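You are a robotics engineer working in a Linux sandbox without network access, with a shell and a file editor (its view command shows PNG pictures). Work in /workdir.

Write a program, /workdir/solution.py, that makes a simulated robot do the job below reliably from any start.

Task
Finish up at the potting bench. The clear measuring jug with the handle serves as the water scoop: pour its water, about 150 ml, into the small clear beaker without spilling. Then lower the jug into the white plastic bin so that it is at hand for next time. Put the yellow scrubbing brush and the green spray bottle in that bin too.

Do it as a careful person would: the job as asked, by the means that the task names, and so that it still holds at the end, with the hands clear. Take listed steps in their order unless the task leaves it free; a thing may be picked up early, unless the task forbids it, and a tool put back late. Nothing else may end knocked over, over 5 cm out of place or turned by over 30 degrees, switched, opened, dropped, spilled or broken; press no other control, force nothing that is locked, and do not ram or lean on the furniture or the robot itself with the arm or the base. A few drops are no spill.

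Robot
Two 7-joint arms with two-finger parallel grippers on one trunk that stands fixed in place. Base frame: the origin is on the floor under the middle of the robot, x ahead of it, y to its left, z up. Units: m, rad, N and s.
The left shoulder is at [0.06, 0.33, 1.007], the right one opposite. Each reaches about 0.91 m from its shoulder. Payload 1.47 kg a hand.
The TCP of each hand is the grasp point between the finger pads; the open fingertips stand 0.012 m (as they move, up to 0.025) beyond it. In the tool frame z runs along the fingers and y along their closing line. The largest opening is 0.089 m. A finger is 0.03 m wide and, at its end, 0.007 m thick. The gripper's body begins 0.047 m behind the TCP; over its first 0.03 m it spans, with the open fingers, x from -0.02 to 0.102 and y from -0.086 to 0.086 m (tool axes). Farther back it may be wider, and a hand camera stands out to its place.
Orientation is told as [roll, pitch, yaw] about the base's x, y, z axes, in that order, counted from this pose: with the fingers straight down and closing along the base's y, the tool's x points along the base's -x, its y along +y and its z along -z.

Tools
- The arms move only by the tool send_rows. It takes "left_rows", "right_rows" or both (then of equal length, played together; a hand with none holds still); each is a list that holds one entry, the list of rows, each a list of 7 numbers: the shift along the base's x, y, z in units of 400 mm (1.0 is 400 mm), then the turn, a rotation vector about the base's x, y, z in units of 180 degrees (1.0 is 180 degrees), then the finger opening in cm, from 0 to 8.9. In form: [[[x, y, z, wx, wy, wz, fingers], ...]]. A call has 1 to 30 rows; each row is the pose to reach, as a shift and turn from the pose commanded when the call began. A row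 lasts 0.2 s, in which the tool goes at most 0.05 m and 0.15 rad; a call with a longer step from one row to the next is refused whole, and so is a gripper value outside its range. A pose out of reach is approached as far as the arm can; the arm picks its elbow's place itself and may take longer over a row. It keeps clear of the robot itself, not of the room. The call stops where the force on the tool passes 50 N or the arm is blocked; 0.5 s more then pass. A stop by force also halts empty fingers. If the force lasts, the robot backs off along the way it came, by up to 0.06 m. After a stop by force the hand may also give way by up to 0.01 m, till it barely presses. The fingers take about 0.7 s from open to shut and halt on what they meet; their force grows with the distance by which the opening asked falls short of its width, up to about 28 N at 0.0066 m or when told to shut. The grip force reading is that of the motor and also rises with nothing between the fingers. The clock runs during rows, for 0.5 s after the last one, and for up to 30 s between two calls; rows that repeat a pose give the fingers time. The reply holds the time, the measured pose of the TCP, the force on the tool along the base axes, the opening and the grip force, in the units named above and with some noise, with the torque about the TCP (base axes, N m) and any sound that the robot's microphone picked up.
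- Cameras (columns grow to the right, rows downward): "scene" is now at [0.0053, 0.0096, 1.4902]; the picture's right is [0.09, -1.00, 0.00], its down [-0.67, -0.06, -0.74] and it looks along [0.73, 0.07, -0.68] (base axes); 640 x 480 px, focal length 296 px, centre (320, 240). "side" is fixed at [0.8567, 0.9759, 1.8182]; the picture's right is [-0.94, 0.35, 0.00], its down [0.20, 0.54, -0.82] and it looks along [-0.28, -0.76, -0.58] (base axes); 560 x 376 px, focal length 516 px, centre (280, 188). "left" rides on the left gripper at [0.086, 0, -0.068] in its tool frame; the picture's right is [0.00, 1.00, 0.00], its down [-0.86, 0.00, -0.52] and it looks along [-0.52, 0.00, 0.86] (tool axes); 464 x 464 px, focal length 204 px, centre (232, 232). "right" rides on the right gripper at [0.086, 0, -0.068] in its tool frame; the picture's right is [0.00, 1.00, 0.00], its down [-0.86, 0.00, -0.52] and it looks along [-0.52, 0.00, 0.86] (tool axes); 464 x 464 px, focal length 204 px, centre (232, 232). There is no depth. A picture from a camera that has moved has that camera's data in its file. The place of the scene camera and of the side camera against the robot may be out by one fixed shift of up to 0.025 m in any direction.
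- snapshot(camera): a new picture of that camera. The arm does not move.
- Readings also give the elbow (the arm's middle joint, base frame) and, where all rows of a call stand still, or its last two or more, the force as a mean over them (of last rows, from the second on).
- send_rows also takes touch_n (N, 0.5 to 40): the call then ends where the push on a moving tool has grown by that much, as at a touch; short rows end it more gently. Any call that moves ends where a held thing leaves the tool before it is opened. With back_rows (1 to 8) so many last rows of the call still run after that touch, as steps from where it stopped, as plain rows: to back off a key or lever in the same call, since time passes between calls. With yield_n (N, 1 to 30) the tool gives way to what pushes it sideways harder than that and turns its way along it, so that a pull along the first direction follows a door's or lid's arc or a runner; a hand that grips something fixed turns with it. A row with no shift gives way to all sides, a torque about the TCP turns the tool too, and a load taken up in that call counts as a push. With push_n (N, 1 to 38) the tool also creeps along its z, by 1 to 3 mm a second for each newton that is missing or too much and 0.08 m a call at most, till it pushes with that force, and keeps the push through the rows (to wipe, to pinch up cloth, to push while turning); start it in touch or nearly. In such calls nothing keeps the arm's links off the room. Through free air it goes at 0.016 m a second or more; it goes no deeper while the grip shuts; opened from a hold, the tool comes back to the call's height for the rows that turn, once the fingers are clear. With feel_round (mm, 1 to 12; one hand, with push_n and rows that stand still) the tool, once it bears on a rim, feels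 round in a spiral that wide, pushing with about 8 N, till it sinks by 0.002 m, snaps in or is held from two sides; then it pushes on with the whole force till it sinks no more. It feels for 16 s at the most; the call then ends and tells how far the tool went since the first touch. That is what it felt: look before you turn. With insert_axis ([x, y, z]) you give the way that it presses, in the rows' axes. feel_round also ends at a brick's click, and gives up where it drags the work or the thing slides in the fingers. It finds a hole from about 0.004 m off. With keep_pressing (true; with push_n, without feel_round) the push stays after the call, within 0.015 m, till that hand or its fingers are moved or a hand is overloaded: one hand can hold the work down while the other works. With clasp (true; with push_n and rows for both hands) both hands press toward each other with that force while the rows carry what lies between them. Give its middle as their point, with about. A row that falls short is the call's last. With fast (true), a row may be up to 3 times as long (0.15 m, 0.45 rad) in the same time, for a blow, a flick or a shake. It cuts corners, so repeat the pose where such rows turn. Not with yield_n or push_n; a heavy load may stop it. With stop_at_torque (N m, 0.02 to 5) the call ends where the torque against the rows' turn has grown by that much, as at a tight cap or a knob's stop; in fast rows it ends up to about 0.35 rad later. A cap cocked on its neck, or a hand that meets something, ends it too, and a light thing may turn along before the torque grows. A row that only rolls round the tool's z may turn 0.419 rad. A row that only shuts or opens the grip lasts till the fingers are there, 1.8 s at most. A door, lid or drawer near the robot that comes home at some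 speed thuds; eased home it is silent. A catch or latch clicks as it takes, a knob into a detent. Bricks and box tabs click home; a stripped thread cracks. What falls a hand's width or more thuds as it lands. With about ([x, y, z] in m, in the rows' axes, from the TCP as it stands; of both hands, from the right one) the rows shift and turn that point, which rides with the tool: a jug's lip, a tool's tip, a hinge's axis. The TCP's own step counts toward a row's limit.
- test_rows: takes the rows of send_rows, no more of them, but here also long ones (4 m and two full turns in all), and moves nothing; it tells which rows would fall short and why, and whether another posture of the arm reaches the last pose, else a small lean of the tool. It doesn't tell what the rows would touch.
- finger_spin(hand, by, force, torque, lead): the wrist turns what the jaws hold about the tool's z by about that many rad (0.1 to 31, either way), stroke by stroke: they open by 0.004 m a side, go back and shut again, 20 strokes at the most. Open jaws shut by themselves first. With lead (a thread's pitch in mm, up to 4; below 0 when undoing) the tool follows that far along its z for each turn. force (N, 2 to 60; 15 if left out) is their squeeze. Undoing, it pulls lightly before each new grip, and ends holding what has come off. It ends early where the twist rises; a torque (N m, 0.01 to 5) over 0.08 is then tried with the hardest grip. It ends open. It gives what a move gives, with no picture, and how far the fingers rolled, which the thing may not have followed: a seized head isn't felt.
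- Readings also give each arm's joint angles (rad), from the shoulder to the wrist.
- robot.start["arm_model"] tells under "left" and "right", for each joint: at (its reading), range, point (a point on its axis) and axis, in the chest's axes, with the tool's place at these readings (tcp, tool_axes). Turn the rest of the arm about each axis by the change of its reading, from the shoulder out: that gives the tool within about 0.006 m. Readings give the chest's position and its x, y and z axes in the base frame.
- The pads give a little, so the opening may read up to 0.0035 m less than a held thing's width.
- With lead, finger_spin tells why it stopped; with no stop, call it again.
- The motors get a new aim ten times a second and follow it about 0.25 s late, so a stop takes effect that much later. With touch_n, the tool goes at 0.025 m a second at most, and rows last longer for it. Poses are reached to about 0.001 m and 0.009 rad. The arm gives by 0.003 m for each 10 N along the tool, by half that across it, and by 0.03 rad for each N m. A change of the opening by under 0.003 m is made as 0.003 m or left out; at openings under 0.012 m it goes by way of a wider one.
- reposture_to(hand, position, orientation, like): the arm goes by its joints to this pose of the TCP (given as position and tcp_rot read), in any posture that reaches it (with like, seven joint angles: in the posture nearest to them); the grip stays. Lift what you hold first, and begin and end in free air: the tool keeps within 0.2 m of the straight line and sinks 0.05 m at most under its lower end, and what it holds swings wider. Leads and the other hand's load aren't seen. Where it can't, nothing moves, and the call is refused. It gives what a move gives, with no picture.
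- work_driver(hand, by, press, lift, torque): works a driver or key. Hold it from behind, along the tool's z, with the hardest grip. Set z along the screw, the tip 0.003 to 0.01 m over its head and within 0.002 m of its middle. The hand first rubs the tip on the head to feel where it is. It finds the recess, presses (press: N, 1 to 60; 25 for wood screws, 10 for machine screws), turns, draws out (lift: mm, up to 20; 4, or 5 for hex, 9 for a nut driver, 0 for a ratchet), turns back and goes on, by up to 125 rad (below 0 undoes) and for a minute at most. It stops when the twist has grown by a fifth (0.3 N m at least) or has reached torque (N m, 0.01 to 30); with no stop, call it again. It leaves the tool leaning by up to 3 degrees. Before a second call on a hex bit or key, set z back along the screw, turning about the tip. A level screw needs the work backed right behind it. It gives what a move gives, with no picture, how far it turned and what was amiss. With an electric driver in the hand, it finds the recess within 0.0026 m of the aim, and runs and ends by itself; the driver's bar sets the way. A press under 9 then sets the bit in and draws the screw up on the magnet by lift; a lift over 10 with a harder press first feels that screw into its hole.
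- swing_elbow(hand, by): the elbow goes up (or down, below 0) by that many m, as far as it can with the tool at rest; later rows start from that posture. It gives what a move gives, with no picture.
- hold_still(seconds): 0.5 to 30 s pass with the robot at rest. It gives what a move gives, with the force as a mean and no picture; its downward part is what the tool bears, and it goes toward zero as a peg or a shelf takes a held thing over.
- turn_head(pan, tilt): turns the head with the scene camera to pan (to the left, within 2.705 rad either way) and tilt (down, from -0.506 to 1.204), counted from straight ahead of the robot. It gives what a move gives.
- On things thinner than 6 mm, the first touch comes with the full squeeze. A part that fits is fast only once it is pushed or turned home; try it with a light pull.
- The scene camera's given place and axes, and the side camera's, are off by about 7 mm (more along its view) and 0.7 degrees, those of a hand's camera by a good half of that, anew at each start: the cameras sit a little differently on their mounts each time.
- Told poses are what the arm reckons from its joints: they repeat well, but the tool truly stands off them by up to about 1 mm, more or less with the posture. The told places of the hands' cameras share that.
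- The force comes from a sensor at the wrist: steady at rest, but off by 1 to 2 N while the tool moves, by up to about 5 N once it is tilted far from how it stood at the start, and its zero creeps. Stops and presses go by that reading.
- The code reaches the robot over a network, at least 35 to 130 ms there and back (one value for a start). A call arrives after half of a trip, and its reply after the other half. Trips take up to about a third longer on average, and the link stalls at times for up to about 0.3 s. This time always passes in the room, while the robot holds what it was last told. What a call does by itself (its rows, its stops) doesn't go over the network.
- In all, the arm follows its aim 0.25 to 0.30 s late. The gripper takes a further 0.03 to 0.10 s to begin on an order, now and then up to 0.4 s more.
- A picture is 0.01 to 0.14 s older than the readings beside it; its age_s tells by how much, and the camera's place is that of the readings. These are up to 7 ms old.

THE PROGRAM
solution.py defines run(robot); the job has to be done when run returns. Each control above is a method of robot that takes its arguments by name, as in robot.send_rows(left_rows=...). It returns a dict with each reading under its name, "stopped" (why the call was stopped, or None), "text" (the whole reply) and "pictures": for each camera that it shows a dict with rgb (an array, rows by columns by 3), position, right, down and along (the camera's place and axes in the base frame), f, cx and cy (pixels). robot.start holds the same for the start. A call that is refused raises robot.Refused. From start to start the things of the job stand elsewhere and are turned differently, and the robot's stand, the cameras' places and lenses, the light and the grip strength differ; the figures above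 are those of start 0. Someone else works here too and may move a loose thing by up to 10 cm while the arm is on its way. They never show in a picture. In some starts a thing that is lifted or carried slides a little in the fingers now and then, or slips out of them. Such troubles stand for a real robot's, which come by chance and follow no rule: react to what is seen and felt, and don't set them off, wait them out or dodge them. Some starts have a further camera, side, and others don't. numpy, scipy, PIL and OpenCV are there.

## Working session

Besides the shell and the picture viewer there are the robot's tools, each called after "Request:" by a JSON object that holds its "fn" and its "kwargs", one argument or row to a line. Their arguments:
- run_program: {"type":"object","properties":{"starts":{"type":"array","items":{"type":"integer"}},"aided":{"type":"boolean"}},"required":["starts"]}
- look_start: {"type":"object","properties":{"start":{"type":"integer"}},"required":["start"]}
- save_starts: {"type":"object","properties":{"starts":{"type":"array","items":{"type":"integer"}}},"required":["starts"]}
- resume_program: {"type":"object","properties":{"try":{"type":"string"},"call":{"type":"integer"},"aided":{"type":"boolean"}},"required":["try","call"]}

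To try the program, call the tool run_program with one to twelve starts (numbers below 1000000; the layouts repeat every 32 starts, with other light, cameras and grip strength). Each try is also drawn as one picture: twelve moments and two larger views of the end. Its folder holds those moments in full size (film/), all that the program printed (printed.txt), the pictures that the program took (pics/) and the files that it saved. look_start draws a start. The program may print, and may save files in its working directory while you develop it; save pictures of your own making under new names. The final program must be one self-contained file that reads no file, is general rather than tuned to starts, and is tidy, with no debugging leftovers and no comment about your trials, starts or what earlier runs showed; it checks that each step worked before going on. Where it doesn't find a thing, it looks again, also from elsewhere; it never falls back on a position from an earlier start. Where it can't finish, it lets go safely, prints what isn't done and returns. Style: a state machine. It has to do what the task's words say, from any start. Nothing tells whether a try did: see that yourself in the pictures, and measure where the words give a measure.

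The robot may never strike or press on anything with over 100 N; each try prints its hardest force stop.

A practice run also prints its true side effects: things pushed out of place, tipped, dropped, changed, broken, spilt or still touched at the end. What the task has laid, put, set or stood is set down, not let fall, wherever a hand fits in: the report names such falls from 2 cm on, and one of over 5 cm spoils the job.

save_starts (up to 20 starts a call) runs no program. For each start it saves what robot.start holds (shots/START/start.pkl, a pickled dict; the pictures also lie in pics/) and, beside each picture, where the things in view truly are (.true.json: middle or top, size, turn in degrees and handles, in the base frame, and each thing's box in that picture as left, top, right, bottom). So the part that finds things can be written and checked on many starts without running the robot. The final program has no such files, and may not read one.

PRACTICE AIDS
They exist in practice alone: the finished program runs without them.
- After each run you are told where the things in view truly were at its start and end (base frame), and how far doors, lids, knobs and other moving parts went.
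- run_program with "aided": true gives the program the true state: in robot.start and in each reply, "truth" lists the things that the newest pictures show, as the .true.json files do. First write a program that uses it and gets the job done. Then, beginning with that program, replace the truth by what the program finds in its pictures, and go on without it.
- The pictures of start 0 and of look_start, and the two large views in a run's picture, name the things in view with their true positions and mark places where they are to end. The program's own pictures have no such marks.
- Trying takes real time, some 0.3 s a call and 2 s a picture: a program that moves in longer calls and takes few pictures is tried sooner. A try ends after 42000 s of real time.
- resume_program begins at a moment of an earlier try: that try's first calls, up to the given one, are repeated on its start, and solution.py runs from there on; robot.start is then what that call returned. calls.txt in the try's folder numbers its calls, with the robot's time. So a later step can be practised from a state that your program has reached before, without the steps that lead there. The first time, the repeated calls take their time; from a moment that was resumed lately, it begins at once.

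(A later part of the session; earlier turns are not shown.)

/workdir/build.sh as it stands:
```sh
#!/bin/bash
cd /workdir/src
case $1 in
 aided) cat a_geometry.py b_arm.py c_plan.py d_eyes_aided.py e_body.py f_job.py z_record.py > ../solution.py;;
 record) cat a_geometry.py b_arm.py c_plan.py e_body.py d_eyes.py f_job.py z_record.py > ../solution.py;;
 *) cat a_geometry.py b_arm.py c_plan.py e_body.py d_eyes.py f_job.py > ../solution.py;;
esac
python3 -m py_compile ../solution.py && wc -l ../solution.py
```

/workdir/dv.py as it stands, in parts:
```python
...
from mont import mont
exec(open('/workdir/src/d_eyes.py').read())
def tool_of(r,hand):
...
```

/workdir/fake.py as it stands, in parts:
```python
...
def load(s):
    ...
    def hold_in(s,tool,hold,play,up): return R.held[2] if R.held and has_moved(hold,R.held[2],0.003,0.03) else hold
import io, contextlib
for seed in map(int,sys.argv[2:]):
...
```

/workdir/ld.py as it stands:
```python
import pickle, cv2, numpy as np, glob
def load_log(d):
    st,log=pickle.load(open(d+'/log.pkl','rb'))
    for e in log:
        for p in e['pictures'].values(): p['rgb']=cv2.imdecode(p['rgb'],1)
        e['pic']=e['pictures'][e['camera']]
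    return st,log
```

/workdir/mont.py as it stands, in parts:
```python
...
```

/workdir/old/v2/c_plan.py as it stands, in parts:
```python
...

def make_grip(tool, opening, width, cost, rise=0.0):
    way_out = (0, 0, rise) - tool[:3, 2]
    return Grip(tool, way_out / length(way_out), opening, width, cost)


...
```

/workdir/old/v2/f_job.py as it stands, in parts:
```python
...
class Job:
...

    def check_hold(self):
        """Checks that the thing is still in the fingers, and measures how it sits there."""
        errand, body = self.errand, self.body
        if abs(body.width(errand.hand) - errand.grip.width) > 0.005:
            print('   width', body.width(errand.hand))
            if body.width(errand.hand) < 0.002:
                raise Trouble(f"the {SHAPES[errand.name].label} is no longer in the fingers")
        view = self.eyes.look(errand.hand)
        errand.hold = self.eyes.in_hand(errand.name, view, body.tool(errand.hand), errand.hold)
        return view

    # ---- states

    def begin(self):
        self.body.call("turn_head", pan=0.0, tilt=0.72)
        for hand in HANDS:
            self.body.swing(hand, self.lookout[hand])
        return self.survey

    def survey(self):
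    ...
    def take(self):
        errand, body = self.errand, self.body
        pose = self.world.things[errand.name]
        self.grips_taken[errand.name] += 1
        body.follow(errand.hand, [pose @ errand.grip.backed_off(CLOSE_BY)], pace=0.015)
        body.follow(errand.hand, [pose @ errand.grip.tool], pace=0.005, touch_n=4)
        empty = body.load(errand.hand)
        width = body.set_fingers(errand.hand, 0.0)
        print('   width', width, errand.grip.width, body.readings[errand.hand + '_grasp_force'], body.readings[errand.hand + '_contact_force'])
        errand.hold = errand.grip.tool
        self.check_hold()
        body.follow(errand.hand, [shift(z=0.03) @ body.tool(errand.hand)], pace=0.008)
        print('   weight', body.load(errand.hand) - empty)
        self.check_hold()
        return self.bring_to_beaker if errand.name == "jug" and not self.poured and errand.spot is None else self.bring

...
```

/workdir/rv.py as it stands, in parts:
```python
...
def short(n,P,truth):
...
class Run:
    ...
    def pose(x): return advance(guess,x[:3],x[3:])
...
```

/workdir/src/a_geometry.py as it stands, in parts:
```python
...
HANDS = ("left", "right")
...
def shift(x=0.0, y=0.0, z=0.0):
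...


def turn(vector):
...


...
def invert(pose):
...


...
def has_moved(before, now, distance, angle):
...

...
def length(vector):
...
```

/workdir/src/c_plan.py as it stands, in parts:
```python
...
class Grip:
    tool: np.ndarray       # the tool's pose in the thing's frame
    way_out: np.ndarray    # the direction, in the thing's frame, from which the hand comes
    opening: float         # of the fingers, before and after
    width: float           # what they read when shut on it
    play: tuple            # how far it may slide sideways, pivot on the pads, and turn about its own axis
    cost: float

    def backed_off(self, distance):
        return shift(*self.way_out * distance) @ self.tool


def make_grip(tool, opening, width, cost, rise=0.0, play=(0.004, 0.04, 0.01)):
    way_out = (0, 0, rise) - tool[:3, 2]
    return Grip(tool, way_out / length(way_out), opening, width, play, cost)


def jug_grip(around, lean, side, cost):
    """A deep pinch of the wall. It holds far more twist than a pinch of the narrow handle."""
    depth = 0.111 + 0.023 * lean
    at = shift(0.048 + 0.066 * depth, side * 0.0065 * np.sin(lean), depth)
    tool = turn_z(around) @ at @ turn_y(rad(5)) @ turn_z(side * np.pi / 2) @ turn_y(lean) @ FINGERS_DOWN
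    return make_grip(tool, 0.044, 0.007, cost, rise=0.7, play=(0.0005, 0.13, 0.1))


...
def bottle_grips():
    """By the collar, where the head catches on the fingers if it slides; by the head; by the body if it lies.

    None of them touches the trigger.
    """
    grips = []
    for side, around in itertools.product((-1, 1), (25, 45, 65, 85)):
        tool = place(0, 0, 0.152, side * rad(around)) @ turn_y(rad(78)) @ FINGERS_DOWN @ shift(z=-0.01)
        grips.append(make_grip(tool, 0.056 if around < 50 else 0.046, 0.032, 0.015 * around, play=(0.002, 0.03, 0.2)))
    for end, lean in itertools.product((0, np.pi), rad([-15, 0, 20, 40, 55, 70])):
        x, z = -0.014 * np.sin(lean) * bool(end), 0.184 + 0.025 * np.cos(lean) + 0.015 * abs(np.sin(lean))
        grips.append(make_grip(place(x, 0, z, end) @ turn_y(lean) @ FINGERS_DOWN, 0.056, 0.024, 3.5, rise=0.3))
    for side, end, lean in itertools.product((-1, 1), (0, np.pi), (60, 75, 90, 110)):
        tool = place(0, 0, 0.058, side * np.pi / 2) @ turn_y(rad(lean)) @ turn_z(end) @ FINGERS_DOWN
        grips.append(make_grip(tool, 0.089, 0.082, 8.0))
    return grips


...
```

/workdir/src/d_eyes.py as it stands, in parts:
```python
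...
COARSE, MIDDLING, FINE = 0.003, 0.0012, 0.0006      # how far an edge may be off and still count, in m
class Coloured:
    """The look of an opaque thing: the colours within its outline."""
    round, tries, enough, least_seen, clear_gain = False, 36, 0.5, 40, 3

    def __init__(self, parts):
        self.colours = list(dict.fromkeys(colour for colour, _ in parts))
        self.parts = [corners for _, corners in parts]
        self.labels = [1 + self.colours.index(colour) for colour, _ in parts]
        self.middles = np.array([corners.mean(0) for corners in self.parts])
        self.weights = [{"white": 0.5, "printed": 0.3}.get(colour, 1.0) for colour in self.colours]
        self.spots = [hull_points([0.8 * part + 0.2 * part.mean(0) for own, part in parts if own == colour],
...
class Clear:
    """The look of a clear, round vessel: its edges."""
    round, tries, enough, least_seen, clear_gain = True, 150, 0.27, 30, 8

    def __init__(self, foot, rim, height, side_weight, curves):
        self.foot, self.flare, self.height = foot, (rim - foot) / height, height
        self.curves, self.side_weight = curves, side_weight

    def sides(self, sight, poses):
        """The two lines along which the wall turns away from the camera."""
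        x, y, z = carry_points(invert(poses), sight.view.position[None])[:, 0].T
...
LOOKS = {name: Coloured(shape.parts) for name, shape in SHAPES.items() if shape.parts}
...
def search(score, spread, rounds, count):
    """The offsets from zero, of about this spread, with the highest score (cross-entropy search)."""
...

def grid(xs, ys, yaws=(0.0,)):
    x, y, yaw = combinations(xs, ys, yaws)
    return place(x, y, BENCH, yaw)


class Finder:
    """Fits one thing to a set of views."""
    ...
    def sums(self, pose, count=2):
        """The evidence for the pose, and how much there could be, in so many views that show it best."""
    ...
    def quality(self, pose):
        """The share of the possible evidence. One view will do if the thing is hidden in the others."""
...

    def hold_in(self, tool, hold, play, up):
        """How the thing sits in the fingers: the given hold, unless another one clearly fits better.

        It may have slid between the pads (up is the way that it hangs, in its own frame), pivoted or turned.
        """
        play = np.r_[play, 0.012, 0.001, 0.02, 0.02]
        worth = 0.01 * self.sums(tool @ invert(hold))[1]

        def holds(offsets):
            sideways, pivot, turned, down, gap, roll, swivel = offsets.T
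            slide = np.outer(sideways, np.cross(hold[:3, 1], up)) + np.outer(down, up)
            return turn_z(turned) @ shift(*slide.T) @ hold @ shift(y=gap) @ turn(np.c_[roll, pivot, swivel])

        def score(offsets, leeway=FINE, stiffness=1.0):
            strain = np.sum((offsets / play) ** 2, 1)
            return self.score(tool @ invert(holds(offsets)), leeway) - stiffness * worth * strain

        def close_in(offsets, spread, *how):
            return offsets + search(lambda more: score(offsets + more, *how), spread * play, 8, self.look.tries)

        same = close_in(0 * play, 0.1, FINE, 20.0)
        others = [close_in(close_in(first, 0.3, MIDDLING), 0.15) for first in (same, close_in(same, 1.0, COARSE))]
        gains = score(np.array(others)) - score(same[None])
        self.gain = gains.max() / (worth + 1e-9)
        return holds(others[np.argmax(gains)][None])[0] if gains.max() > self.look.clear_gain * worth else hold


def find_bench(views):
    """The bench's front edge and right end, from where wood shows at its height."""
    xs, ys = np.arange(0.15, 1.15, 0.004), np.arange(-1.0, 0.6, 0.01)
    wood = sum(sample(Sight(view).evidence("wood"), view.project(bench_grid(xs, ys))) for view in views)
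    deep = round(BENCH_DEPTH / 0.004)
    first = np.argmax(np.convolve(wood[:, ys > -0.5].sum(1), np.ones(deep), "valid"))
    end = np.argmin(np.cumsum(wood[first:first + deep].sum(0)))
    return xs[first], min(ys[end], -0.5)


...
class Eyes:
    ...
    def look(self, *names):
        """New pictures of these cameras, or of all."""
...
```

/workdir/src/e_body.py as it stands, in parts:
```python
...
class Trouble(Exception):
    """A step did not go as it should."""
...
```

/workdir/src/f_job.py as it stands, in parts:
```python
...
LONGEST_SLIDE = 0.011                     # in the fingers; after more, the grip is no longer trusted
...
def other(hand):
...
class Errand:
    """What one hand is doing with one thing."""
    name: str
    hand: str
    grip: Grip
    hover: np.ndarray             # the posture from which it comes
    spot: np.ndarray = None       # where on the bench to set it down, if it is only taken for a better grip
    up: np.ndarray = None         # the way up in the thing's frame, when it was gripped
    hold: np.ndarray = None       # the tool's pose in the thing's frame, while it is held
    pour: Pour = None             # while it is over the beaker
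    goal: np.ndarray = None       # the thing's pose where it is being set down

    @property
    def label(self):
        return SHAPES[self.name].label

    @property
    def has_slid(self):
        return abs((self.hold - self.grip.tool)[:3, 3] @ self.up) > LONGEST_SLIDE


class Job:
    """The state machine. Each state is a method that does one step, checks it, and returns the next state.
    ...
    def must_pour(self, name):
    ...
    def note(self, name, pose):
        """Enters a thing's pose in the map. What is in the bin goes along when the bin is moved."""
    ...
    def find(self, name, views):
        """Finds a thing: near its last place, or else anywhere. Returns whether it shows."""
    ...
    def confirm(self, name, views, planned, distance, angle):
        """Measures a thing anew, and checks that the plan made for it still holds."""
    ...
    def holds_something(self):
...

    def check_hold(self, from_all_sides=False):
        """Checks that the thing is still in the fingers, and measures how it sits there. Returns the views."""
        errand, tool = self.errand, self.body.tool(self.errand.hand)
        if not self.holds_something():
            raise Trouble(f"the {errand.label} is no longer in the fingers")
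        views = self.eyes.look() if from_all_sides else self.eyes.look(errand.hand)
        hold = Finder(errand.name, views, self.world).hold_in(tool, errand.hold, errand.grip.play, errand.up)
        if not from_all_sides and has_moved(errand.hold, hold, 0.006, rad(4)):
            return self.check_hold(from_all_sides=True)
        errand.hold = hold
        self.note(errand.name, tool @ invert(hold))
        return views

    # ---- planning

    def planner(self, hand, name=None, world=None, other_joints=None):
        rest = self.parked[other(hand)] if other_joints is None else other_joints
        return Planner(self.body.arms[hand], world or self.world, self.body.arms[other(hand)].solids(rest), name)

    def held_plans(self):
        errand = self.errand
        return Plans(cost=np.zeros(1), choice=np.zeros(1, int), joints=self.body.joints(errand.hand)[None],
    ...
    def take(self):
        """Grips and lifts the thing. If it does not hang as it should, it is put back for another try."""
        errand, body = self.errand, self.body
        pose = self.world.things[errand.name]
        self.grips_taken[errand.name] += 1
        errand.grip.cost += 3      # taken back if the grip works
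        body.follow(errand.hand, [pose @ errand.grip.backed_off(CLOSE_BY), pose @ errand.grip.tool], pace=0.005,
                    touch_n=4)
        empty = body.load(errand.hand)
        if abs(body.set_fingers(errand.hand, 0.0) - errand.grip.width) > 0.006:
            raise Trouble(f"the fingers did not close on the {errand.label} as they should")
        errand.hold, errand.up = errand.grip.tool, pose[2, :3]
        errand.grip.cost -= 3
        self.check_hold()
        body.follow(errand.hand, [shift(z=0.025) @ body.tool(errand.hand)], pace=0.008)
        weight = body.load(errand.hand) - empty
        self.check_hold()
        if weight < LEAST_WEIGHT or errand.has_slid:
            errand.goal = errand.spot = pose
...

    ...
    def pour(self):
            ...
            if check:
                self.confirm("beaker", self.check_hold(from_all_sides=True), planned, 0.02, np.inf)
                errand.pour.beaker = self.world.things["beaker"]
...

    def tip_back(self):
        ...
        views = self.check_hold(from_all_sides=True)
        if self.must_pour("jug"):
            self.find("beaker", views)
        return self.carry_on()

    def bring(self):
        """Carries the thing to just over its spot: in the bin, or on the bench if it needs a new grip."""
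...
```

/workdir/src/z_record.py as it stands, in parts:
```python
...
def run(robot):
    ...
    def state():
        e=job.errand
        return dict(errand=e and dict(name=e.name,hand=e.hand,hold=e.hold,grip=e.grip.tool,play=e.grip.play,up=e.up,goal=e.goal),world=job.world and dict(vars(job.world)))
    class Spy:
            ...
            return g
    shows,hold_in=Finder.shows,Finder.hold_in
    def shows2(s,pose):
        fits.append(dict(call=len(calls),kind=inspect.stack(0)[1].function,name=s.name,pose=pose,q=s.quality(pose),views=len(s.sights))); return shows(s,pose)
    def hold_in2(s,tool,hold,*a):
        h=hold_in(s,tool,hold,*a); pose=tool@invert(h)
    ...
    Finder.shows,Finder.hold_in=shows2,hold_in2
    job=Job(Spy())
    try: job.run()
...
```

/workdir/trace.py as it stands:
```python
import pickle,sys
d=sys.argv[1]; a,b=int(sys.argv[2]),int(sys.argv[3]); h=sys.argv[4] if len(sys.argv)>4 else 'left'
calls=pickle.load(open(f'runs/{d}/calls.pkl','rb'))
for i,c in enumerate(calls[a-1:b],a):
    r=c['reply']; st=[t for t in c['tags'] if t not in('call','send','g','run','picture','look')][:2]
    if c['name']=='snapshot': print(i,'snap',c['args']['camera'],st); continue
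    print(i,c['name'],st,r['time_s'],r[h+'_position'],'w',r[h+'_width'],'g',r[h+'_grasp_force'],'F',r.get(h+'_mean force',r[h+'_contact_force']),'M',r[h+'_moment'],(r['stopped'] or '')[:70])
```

```bash
cd /workdir && python3 - <<'EOF'
def sub(p,*pairs):
    s=open(p).read()
    for a,b in pairs:
        if isinstance(a,tuple): a=s[s.index(a[0]):s.index(a[1],s.index(a[0]))]
        assert a in s,(p,a); s=s.replace(a,b)
    open(p,'w').write(s)
sub('src/d_eyes.py',
(('    def hold_in(self','def find_bench'),'''    def as_seen(self, tool, hold):
        """The hold as the hand's camera sees it. At this short range it differs a little from the true one."""
        play = np.repeat([0.0015, 0.02], 3)
        worth = 0.01 * self.sums(tool @ invert(hold))[1]

        def score(offsets, leeway):
            strain = np.sum((offsets / play) ** 2, 1)
            return self.score(tool @ motions(offsets) @ invert(hold), leeway) - worth * strain

        rough = search(lambda offsets: score(offsets, MIDDLING), play, 6, self.look.tries)
        fine = rough + search(lambda more: score(rough + more, FINE), play / 2, 8, self.look.tries)
        return hold @ invert(motions(fine[None])[0])

    def slide(self, tool, seen):
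        """How the thing has moved in the tool's frame since it was seen: not at all, unless that shows clearly.

        Between the pads it mostly slides downward and pivots.
        """
        play = np.array([0.01, 0.0015, 0.0003, 0.015, self.look.pivot, 0.015])
        worth = 0.01 * self.sums(tool @ invert(seen))[1]
        down = -tool[2, :3] * (1, 0, 1) / (length(tool[2, [0, 2]]) + 1e-9)
        ways = np.array([down, np.cross(down, (0, 1, 0)), (0, 1, 0)])

        def slides(offsets):
            return motions(np.c_[offsets[:, :3] @ ways, offsets[:, 3:]])

        def score(offsets, leeway=FINE, stiffness=1.0):
            strain = np.sum((offsets / play) ** 2, 1) + (np.minimum(offsets[:, 0], 0) / 0.002) ** 2
            return self.score(tool @ slides(offsets) @ invert(seen), leeway) - stiffness * worth * strain

        def close_in(offsets, spread, *how):
            return offsets + search(lambda more: score(offsets + more, *how), spread * play, 8, self.look.tries)

        same = close_in(0 * play, 0.1, FINE, 20.0)
        others = [close_in(close_in(first, 0.3, MIDDLING), 0.15) for first in (same, close_in(same, 1.0, COARSE))]
        gains = score(np.array(others)) - score(same[None])
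        return slides(np.array(others))[np.argmax(gains)] if gains.max() > self.look.clear_gain * worth else np.eye(4)


'''),
("round, tries, enough, least_seen, clear_gain = False, 36, 0.5, 40, 3","round, tries, enough, least_seen, clear_gain, pivot = False, 36, 0.5, 40, 3, 0.015"),
("round, tries, enough, least_seen, clear_gain = True, 150, 0.27, 30, 8","round, tries, enough, least_seen, clear_gain, pivot = True, 150, 0.27, 30, 5, 0.07"),
("def grid(xs, ys","def motions(offsets):\n    return shift(*offsets[:, :3].T) @ turn(offsets[:, 3:])\n\n\ndef grid(xs, ys"))
sub('src/c_plan.py',
("    play: tuple            # how far it may slide sideways, pivot on the pads, and turn about its own axis\n",""),
("rise=0.0, play=(0.004, 0.04, 0.01)):","rise=0.0):"),("opening, width, play, cost)","opening, width, cost)"),
(", play=(0.0005, 0.13, 0.1)",""),(", play=(0.002, 0.03, 0.2)",""))
sub('src/f_job.py',
("    up: np.ndarray = None         # the way up in the thing's frame, when it was gripped\n",""),
("    pour: Pour = None  ","    seen: np.ndarray = None       # the same, as the hand's camera sees it\n    pour: Pour = None  "),
("abs((self.hold - self.grip.tool)[:3, 3] @ self.up) > LONGEST_SLIDE","length((self.hold - self.grip.tool)[:3, 3]) > LONGEST_SLIDE"),
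(("    def check_hold(","    # ---- planning"),'''    def check_hold(self):
        """Checks that the thing is still in the fingers, and measures how it sits there. Returns the hand's view."""
        errand, tool = self.errand, self.body.tool(self.errand.hand)
        if not self.holds_something():
            raise Trouble(f"the {errand.label} is no longer in the fingers")
        views = self.eyes.look(errand.hand)
        finder = Finder(errand.name, views, self.world)
        if errand.seen is None:
            errand.seen = finder.as_seen(tool, errand.hold)
        else:
            errand.hold, errand.seen = np.array([errand.hold, errand.seen]) @ invert(finder.slide(tool, errand.seen))
        self.note(errand.name, tool @ invert(errand.hold))
        return views

    def look_all_round(self):
        """Checks the hold, and returns the views of all cameras."""
        return self.check_hold() + self.eyes.look(other(self.errand.hand), "scene")

'''),
("errand.hold, errand.up = errand.grip.tool, pose[2, :3]","errand.hold = errand.grip.tool"),
('self.confirm("beaker", self.check_hold(from_all_sides=True),','self.confirm("beaker", self.check_hold(),'),
("self.check_hold(from_all_sides=True)","self.look_all_round()"),
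('''        views = self.look_all_round()
        if self.must_pour("jug"):
            self.find("beaker", views)
''','''        if self.must_pour("jug"):
            self.find("beaker", self.look_all_round())
        else:
            self.check_hold()
'''))
sub('src/z_record.py',("play=e.grip.play,up=e.up,","seen=e.seen,"),("shows,hold_in=Finder.shows,Finder.hold_in","shows,slide=Finder.shows,Finder.slide"),
(("    def hold_in2","    job=Job("),'''    def slide2(s,tool,seen):
        D=slide(s,tool,seen)
        fits.append(dict(call=len(calls),kind='hold',name=s.name,pose=tool@D@invert(job.errand.hold),slide=D,q=s.quality(tool@D@invert(seen)),views=len(s.sights))); return D
    Finder.shows,Finder.slide=shows2,slide2
'''))
sub('fake.py',(("    def hold_in(","import io"),'''    def as_seen(s,tool,hold): return hold
    def slide(s,tool,seen): return invert(R.held[2])@seen if R.held and has_moved(seen,R.held[2],0.003,0.03) else np.eye(4)
'''))
EOF
./build.sh && OMP_NUM_THREADS=1 timeout 300 python3 fake.py 1 107 113 116 | cut -c1-400; ./build.sh record
```

```text
1874 ../solution.py
107 OK [3, 1, 1] [] ['slide jug 0.020', 'SLIP jug'] 2.0/9(1s) 3.1/6(1s) 1.7/2(0s) calls 136 rows 650 pics 64 15s pour: the jug has slid in the fingers. bring_to_beaker: the left hand was stopped: the held thing left the to
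113 OK [1, 1, 1] [] ['slide jug 0.008', 'move bin', 'slide bottle 0.008'] 1.1/9(2s) 1.7/7(2s) 1.4/5(1s) 1.8/2(0s) calls 88 rows 522 pics 46 17s bring: the bin has been moved.
116 OK [3, 1, 1] [] ['slide jug 0.020', 'SLIP jug', 'slide brush 0.008', 'move beaker', 'slide bottle 0.005'] 1.1/6(2s) 1.7/5(1s) 1.5/1(0s) calls 134 rows 630 pics 64 29s pour: the jug has slid in the fingers. pour: the left hand was stopped: the held thing left the tool.
1910 ../solution.py
```

Request:
{"fn": "run_program", "kwargs": {
  "starts": [1,2,3,4,5,6,7,8,9,11,17,31],
  "aided": true
}}

```text
start 1: the program ran to its end; ended at 302 s after 170 calls; force stops 0; side effects: none; picture: runs/015_start1/film.png
truly, at the start (base frame, m): measuring jug middle [0.522, 0.221, 0.972], turned -42.0 degrees; lab beaker middle [0.47, -0.03, 0.947], turned -121.0 degrees; linen basket middle [0.751, -0.135, 0.95], turned -94.0 degrees; bench brush middle [0.607, -0.434, 0.942], turned -10.0 degrees; plant mister middle [0.775, 0.194, 1.012], turned -126.0 degrees
truly, at the end (base frame, m): measuring jug middle [0.695, -0.105, 0.976], turned -154.0 degrees; lab beaker middle [0.47, -0.03, 0.947], turned -121.0 degrees; linen basket middle [0.751, -0.135, 0.95], turned -94.0 degrees; bench brush middle [0.827, -0.199, 0.946], turned 27.0 degrees; plant mister middle [0.641, -0.215, 1.016], turned -152.0 degrees; plant mister trigger middle [0.668, -0.201, 1.084], turned to -0.0 degrees (shut 0.0, open 20.0)
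truly, parts that move: plant mister trigger turns from 0 (shut) to 20 (open) degrees: -0 at the start, -0 to -0 on the way, -0 at the end
Trouble in approach: the brush has been moved.
Trouble in bring: the right hand was stopped: stopped in row 5 (right hand): the held thing left the tool; the commanded pose is now the measured one.
Done: the water is in the beaker; the jug, the brush and the spray bottle are in the bin.

start 2: the program ran to its end; ended at 238 s after 126 calls; force stops 0; side effects: none; picture: runs/015_start2/film.png
truly, at the start (base frame, m): measuring jug middle [0.491, 0.321, 0.972], turned 2.0 degrees; lab beaker middle [0.405, 0.001, 0.947], turned -75.0 degrees; linen basket middle [0.739, -0.129, 0.95], turned -12.0 degrees; bench brush middle [0.446, -0.216, 0.942], turned 32.0 degrees; plant mister middle [0.736, 0.175, 1.012], turned -152.0 degrees
truly, at the end (base frame, m): measuring jug middle [0.703, -0.048, 0.976], turned 108.0 degrees; lab beaker middle [0.405, 0.001, 0.947], turned -75.0 degrees; linen basket middle [0.739, -0.129, 0.95], turned -12.0 degrees; bench brush middle [0.725, -0.222, 0.946], turned 18.0 degrees; plant mister middle [0.644, -0.156, 1.016], turned -161.0 degrees; plant mister trigger middle [0.673, -0.146, 1.084], turned to -0.0 degrees (shut 0.0, open 20.0)
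truly, parts that move: plant mister trigger turns from 0 (shut) to 20 (open) degrees: -0 at the start, -0 to -0 on the way, -0 at the end
Done: the water is in the beaker; the jug, the brush and the spray bottle are in the bin.

start 3: the program ran to its end; ended at 238 s after 126 calls; force stops 0; side effects: none; picture: runs/015_start3/film.png
truly, at the start (base frame, m): measuring jug middle [0.511, 0.153, 0.972], turned 65.0 degrees; lab beaker middle [0.376, -0.134, 0.947], turned -17.0 degrees; linen basket middle [0.629, -0.205, 0.95], turned 180.0 degrees; bench brush middle [0.38, -0.365, 0.942], turned 66.0 degrees; plant mister middle [0.709, 0.175, 1.012], turned -149.0 degrees
truly, at the end (base frame, m): measuring jug middle [0.614, -0.147, 0.976], turned 86.0 degrees; lab beaker middle [0.376, -0.134, 0.947], turned -17.0 degrees; linen basket middle [0.629, -0.205, 0.95], turned 180.0 degrees; bench brush middle [0.616, -0.299, 0.946], turned 30.0 degrees; plant mister middle [0.719, -0.077, 1.016], turned 175.0 degrees
truly, parts that move: plant mister trigger turns from 0 (shut) to 20 (open) degrees: -0 at the start, -0 to -0 on the way, -0 at the end
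Done: the water is in the beaker; the jug, the brush and the spray bottle are in the bin.

start 4: the program ran to its end; ended at 110 s after 55 calls; force stops 0; side effects: none; picture: runs/015_start4/film.png
truly, at the start (base frame, m): measuring jug middle [0.639, 0.121, 0.972], turned 47.0 degrees; lab beaker middle [0.444, -0.063, 0.947], turned 108.0 degrees; linen basket middle [0.76, -0.194, 0.95], turned -89.0 degrees; bench brush middle [0.474, -0.213, 0.942], turned -80.0 degrees; plant mister middle [0.794, 0.369, 1.012], turned 50.0 degrees
truly, at the end (base frame, m): measuring jug middle [0.663, -0.158, 0.976], turned 122.0 degrees; lab beaker middle [0.444, -0.063, 0.947], turned 108.0 degrees; linen basket middle [0.76, -0.194, 0.95], turned -89.0 degrees; bench brush middle [0.474, -0.213, 0.942], turned -80.0 degrees; plant mister middle [0.794, 0.369, 1.012], turned 50.0 degrees
truly, parts that move: plant mister trigger turns from 0 (shut) to 20 (open) degrees: -0 at the start, -0 to -0 on the way, -0 at the end
Trouble in bring: the left hand fell short.
Not done: the jug is not in the bin (the job was broken off).
Not done: the brush is not in the bin (the job was broken off).
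Not done: the spray bottle is not in the bin (the job was broken off).

start 5: the program ran to its end; ended at 375 s after 200 calls; force stops 0; side effects: none; picture: runs/015_start5/film.png
truly, at the start (base frame, m): measuring jug middle [0.449, 0.123, 0.972], turned 176.0 degrees; lab beaker middle [0.356, -0.064, 0.947], turned 23.0 degrees; linen basket middle [0.683, -0.416, 0.95], turned -1.0 degrees; bench brush middle [0.392, -0.412, 0.942], turned -70.0 degrees; plant mister middle [0.841, -0.033, 1.012], turned 143.0 degrees
truly, at the end (base frame, m): measuring jug middle [0.655, -0.455, 0.976], turned -155.0 degrees; lab beaker middle [0.356, -0.064, 0.947], turned 23.0 degrees; linen basket middle [0.683, -0.416, 0.95], turned -1.0 degrees; bench brush middle [0.675, -0.32, 0.946], turned -31.0 degrees; plant mister middle [0.772, -0.297, 1.016], turned 147.0 degrees; moss tray middle [0.568, 0.35, 0.918], turned -90.0 degrees
truly, parts that move: plant mister trigger turns from 0 (shut) to 20 (open) degrees: -0 at the start, -0 to -0 on the way, -0 at the end
Trouble in pour: the jug has slid in the fingers.
Done: the water is in the beaker; the jug, the brush and the spray bottle are in the bin.

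start 6: the program ran to its end; ended at 250 s after 129 calls; force stops 0; side effects: none; picture: runs/015_start6/film.png
truly, at the start (base frame, m): measuring jug middle [0.513, 0.162, 0.972], turned -42.0 degrees; lab beaker middle [0.45, -0.046, 0.947], turned 56.0 degrees; linen basket middle [0.717, -0.155, 0.95], turned -8.0 degrees; bench brush middle [0.425, -0.252, 0.942], turned 118.0 degrees; plant mister middle [0.701, 0.148, 1.012], turned 0.0 degrees; plant mister trigger middle [0.67, 0.148, 1.08], turned to -0.0 degrees (shut 0.0, open 20.0)
truly, at the end (base frame, m): measuring jug middle [0.674, -0.211, 0.976], turned -98.0 degrees; lab beaker middle [0.45, -0.046, 0.947], turned 56.0 degrees; linen basket middle [0.717, -0.155, 0.95], turned -8.0 degrees; bench brush middle [0.7, -0.059, 0.946], turned 141.0 degrees; plant mister middle [0.808, -0.041, 1.016], turned -39.0 degrees
truly, parts that move: plant mister trigger turns from 0 (shut) to 20 (open) degrees: -0 at the start, -0 to -0 on the way, -0 at the end
Done: the water is in the beaker; the jug, the brush and the spray bottle are in the bin.

start 7: the program ran to its end; ended at 228 s after 125 calls; force stops 0; side effects: none; picture: runs/015_start7/film.png
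truly, at the start (base frame, m): measuring jug middle [0.695, 0.205, 0.972], turned 81.0 degrees; lab beaker middle [0.447, -0.03, 0.947], turned -152.0 degrees; linen basket middle [0.748, -0.1, 0.95], turned -90.0 degrees; bench brush middle [0.586, -0.335, 0.942], turned -179.0 degrees; plant mister middle [0.922, 0.281, 1.012], turned 173.0 degrees
truly, at the end (base frame, m): measuring jug middle [0.703, -0.069, 0.976], turned 91.0 degrees; lab beaker middle [0.447, -0.03, 0.947], turned -152.0 degrees; linen basket middle [0.748, -0.1, 0.95], turned -90.0 degrees; bench brush middle [0.829, -0.18, 0.946], turned -180.0 degrees; plant mister middle [0.847, -0.007, 1.016], turned 150.0 degrees
truly, parts that move: plant mister trigger turns from 0 (shut) to 20 (open) degrees: -0 at the start, -0 to -0 on the way, -0 at the end
Done: the water is in the beaker; the jug, the brush and the spray bottle are in the bin.

start 8: the program ran to its end; ended at 275 s after 144 calls; force stops 0; side effects: none; picture: runs/015_start8/film.png
truly, at the start (base frame, m): measuring jug middle [0.623, 0.132, 0.972], turned 122.0 degrees; lab beaker middle [0.472, 0.097, 0.947], turned -86.0 degrees; linen basket middle [0.747, -0.243, 0.95], turned 93.0 degrees; bench brush middle [0.408, -0.183, 0.942], turned 136.0 degrees; plant mister middle [0.831, 0.244, 1.012], turned 111.0 degrees
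truly, at the end (base frame, m): measuring jug middle [0.675, -0.178, 0.976], turned 150.0 degrees; lab beaker middle [0.472, 0.097, 0.947], turned -86.0 degrees; linen basket middle [0.747, -0.243, 0.95], turned 93.0 degrees; bench brush middle [0.799, -0.306, 0.946], turned -147.0 degrees; plant mister middle [0.62, -0.302, 1.016], turned 68.0 degrees; plant mister trigger middle [0.608, -0.33, 1.084], turned to -0.0 degrees (shut 0.0, open 20.0)
truly, parts that move: plant mister trigger turns from 0 (shut) to 20 (open) degrees: -0 at the start, -0 to -0 on the way, -0 at the end
Trouble in approach: the brush has been moved.
Done: the water is in the beaker; the jug, the brush and the spray bottle are in the bin.

start 9: the program ran to its end; ended at 231 s after 125 calls; force stops 0; side effects: none; picture: runs/015_start9/film.png
truly, at the start (base frame, m): measuring jug middle [0.421, 0.25, 0.972], turned 87.0 degrees; lab beaker middle [0.38, -0.079, 0.947], turned 119.0 degrees; linen basket middle [0.664, -0.195, 0.95], turned -93.0 degrees; bench brush middle [0.563, -0.421, 0.942], turned 174.0 degrees; plant mister middle [0.636, 0.216, 1.012], turned 116.0 degrees; plant mister trigger middle [0.649, 0.189, 1.08], turned to -0.0 degrees (shut 0.0, open 20.0)
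truly, at the end (base frame, m): measuring jug middle [0.581, -0.163, 0.976], turned 119.0 degrees; lab beaker middle [0.38, -0.079, 0.947], turned 119.0 degrees; linen basket middle [0.664, -0.195, 0.95], turned -93.0 degrees; bench brush middle [0.724, -0.259, 0.946], turned -153.0 degrees; plant mister middle [0.731, -0.117, 1.016], turned 147.0 degrees
truly, parts that move: plant mister trigger turns from 0 (shut) to 20 (open) degrees: -0 at the start, -0 to -0 on the way, -0 at the end
Done: the water is in the beaker; the jug, the brush and the spray bottle are in the bin.

start 11: the program ran to its end; ended at 255 s after 142 calls; force stops 0; side effects: none; picture: runs/015_start11/film.png
truly, at the start (base frame, m): measuring jug middle [0.652, 0.191, 0.972], turned 73.0 degrees; lab beaker middle [0.496, 0.051, 0.947], turned -161.0 degrees; linen basket middle [0.781, -0.228, 0.95], turned -165.0 degrees; bench brush middle [0.462, -0.221, 0.942], turned -154.0 degrees; plant mister middle [0.791, 0.164, 1.012], turned -86.0 degrees
truly, at the end (base frame, m): measuring jug middle [0.714, -0.183, 0.976], turned 136.0 degrees; lab beaker middle [0.496, 0.051, 0.947], turned -161.0 degrees; linen basket middle [0.781, -0.228, 0.95], turned -165.0 degrees; bench brush middle [0.792, -0.323, 0.946], turned -135.0 degrees; plant mister middle [0.813, -0.088, 1.016], turned -165.0 degrees
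truly, parts that move: plant mister trigger turns from 0 (shut) to 20 (open) degrees: -0 at the start, -0 to -0 on the way, -0 at the end
Trouble in approach: the brush has been moved.
Done: the water is in the beaker; the jug, the brush and the spray bottle are in the bin.

start 17: the program ran to its end; ended at 246 s after 126 calls; force stops 0; side effects: none; picture: runs/015_start17/film.png
truly, at the start (base frame, m): measuring jug middle [0.42, 0.252, 0.972], turned -71.0 degrees; lab beaker middle [0.407, -0.09, 0.947], turned 139.0 degrees; linen basket middle [0.711, -0.161, 0.95], turned 178.0 degrees; bench brush middle [0.498, -0.249, 0.942], turned 81.0 degrees; plant mister middle [0.61, 0.259, 1.012], turned -154.0 degrees; plant mister trigger middle [0.637, 0.272, 1.08], turned to -0.0 degrees (shut 0.0, open 20.0)
truly, at the end (base frame, m): measuring jug middle [0.658, -0.1, 0.976], turned 120.0 degrees; lab beaker middle [0.407, -0.09, 0.947], turned 139.0 degrees; linen basket middle [0.711, -0.161, 0.95], turned 178.0 degrees; bench brush middle [0.7, -0.247, 0.946], turned 28.0 degrees; plant mister middle [0.785, -0.052, 1.016], turned 177.0 degrees
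truly, parts that move: plant mister trigger turns from 0 (shut) to 20 (open) degrees: -0 at the start, -0 to -0 on the way, -0 at the end
Done: the water is in the beaker; the jug, the brush and the spray bottle are in the bin.

start 31: the program ran to its end; ended at 293 s after 149 calls; force stops 0; side effects: pressed on potting bench with the arm or base; picture: runs/015_start31/film.png
truly, at the start (base frame, m): measuring jug middle [0.425, 0.175, 0.972], turned -25.0 degrees; lab beaker middle [0.45, -0.043, 0.947], turned 46.0 degrees; linen basket middle [0.698, -0.1, 0.95], turned -90.0 degrees; bench brush middle [0.415, -0.204, 0.942], turned -170.0 degrees; plant mister middle [0.855, 0.155, 1.012], turned -68.0 degrees
truly, at the end (base frame, m): measuring jug middle [0.629, -0.058, 0.976], turned 144.0 degrees; lab beaker middle [0.45, -0.043, 0.947], turned 46.0 degrees; linen basket middle [0.698, -0.1, 0.95], turned -90.0 degrees; bench brush middle [0.778, -0.143, 0.946], turned 60.0 degrees; plant mister middle [0.836, -0.003, 1.016], turned -147.0 degrees
truly, parts that move: plant mister trigger turns from 0 (shut) to 20 (open) degrees: -0 at the start, -0 to -0 on the way, -0 at the end
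Done: the water is in the beaker; the jug, the brush and the spray bottle are in the bin.
```

```bash
cd /workdir && cat > an.py <<'EOF'
"""an.py RUN...: margins of the perception and forces in recorded runs."""
from rv import *
for d in sys.argv[1:]:
    calls=pickle.load(open(d+'/calls.pkl','rb')); fits=pickle.load(open(d+'/fits.pkl','rb')); out=[]; qs={}
    for f in fits:
        T=[t for c in calls[max(f['call']-f['views'],0):f['call']] for t in c['reply'].get('truth') or []]
        n=f['name']; s=short(n,f['pose'],T); e=int(s.split('/')[0]) if '/' in s else 0
        if f['kind']=='hold':
            sl=length(f['slide'][:3,3])
            if sl>0 or e>6: out.append(f"{f['call']}:{n[:3]} hold e{s} sl{1000*sl:.0f}")
        else:
            low=f['q']<1.25*LOOKS[n].enough
            if e>7 or low: out.append(f"{f['call']}:{n[:3]} {f['kind'][:3]}{f['views']} e{s} q{f['q']:.2f}")
            qs.setdefault(n,[]).append(f['q'])
    F=max((max(length(np.array(c['reply'][h+'_contact_force'])) for h in HANDS),i+1) for i,c in enumerate(calls) if 'left_contact_force' in c['reply'])
    w=calls[-1]['world']
    print(d[5:],f"F{F[0]:.0f}@{F[1]} front {w['front']:.3f} wall {(calls[-1]['wall'][1]-calls[0]['wall'][0])/60:.0f}min",' '.join(f'{n[:3]}{min(q):.2f}' for n,q in qs.items()),'|',' | '.join(out))
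EOF
OMP_NUM_THREADS=1 timeout 500 python3 an.py runs/015_*; python3 trace.py 015_start4 40 55 left | cut -c1-200; python3 -c "
import pickle
c=pickle.load(open('runs/015_start4/calls.pkl','rb'))
for k in range(38,48): print(k+1,c[k]['name'],c[k]['reply'].get('left_joint angles'),c[k]['reply']['text'][:0])
"
```

```text
015_start1 F7@146 front 0.390 wall 41min bin0.93 bru0.92 bot0.81 jug0.56 bea0.40 | 37:jug hold e2/0 sl2
015_start11 F7@128 front 0.394 wall 40min bin0.97 bru0.94 bot0.79 jug0.47 bea0.45 | 30:jug hold e6/0 sl2 | 38:jug hold e3/1 sl1
015_start17 F6@106 front 0.346 wall 40min bin0.98 bru0.96 bot0.77 jug0.59 bea0.45 | 27:jug hold e4/3 sl4 | 40:jug hold e4/2 sl2
015_start2 F5@105 front 0.342 wall 37min bin0.94 bru0.92 bot0.79 jug0.64 bea0.43 | 28:jug hold e2/0 sl1 | 39:jug hold e4/0 sl1
015_start3 F5@113 front 0.294 wall 39min bin0.95 bru0.91 bot0.79 jug0.51 bea0.44 | 
015_start31 F6@117 front 0.346 wall 39min bin0.97 bru0.97 bot0.79 jug0.54 bea0.40 | 29:jug hold e5/3 sl2 | 38:jug hold e1/-1 sl2
015_start4 F4@21 front 0.394 wall 34min bin0.99 bru0.98 bot0.75 jug0.44 bea0.38 | 30:jug hold e4/-1 sl1 | 40:jug hold e16/4 sl6 | 46:jug hold e17/-4 sl0
015_start5 F6@182 front 0.302 wall 42min bin0.95 bru0.96 bot0.77 jug0.46 bea0.35 | 27:jug hold e3/1 sl10 | 29:jug hold e3/1 sl2 | 85:jug hold e6/1 sl1 | 142:bot aro1 e9/0 q0.92 | 152:bot hold e13/-8 sl15 | 160:bot aro1 e9/0 q0.92 | 171:bot aro1 e8/0 q0.91 | 194:bot aro1 e8/0 q0.87
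015_start6 F4@21 front 0.346 wall 39min bin0.98 bru0.98 bot0.53 jug0.47 bea0.39 | 27:jug hold e5/-2 sl2 | 112:bot hold e1/0 sl2 | 123:bot aro1 e1/0 q0.53
015_start7 F6@111 front 0.394 wall 37min bin0.96 bru0.81 bot0.80 jug0.47 bea0.45 | 30:jug hold e4/0 sl1
015_start8 F6@124 front 0.342 wall 39min bin0.95 bru0.95 bot0.80 jug0.41 bea0.42 | 
015_start9 F6@105 front 0.294 wall 37min bin0.96 bru0.83 bot0.78 jug0.60 bea0.36 | 
40 snap left ['check_hold', 'look_all_round']
41 snap right ['look_all_round', 'bring']
42 snap scene ['look_all_round', 'bring']
43 send_rows ['follow', 'bring'] 87.5 [0.6331, -0.2085, 1.0871] w 0.0076 g 28.0 F [-0.3, -0.1, -1.9] M [-0.1, -0.01, -0.01] 
44 send_rows ['follow', 'bring'] 89.5 [0.6336, -0.2088, 1.0832] w 0.0076 g 27.8 F [0.0, -0.1, -1.9] M [-0.08, -0.01, 0.0] 
45 hold_still ['recover', '<module>'] 91.1 [0.6336, -0.2089, 1.0834] w 0.0076 g 27.4 F [-0.01, -0.05, -1.82] M [-0.08, 0.0, 0.0] 
46 snap left ['check_hold', 'look_all_round']
47 snap right ['look_all_round', 'recover']
48 snap scene ['look_all_round', 'recover']
49 hold_still ['load', 'lower_until_borne'] 95.6 [0.6336, -0.2089, 1.0834] w 0.0076 g 27.7 F [-0.03, -0.06, -1.8] M [-0.1, -0.01, -0.01] 
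50 send_rows ['lower_until_borne', 'let_go'] 102.0 [0.6345, -0.2088, 1.0327] w 0.0076 g 27.8 F [0.3, 0.0, 0.1] M [-0.09, -0.13, -0.02] stopped in row 29 (left hand): the force on the tool changed by a
51 send_rows ['lower_until_borne', 'let_go'] 102.9 [0.6344, -0.2083, 1.0327] w 0.0076 g 27.4 F [-0.2, -0.4, 0.7] M [-0.15, -0.15, -0.04] 
52 hold_still ['load', 'lower_until_borne'] 104.4 [0.6342, -0.2083, 1.0326] w 0.0076 g 27.4 F [-0.52, -0.49, 1.55] M [-0.18, -0.12, -0.06] 
53 send_rows ['set_fingers', 'open_and_leave'] 106.6 [0.6344, -0.2082, 1.0304] w 0.044 g 0.1 F [-0.06, -0.12, 0.07] M [0.0, -0.05, 0.0] 
54 hold_still ['set_fingers', 'open_and_leave'] 107.7 [0.6344, -0.2082, 1.0304] w 0.044 g 0.0 F [-0.13, -0.18, -0.23] M [-0.01, -0.06, 0.0] 
55 send_rows ['follow', 'draw_back'] 110.1 [0.5862, -0.164, 1.1425] w 0.044 g 0.1 F [0.5, 0.1, -0.4] M [-0.02, 0.03, -0.05] 
39 send_rows [0.588, 0.642, 0.333, 0.833, -0.25, 1.091, -0.033] 
40 snapshot None 
41 snapshot None 
42 snapshot None 
43 send_rows [0.721, 1.061, 0.267, 0.278, -0.274, 1.281, -0.066] 
44 send_rows [0.703, 1.011, 0.265, 0.38, -0.265, 1.241, -0.058] 
45 hold_still [0.703, 1.011, 0.265, 0.38, -0.265, 1.239, -0.058] 
46 snapshot None 
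47 snapshot None 
48 snapshot None 
```

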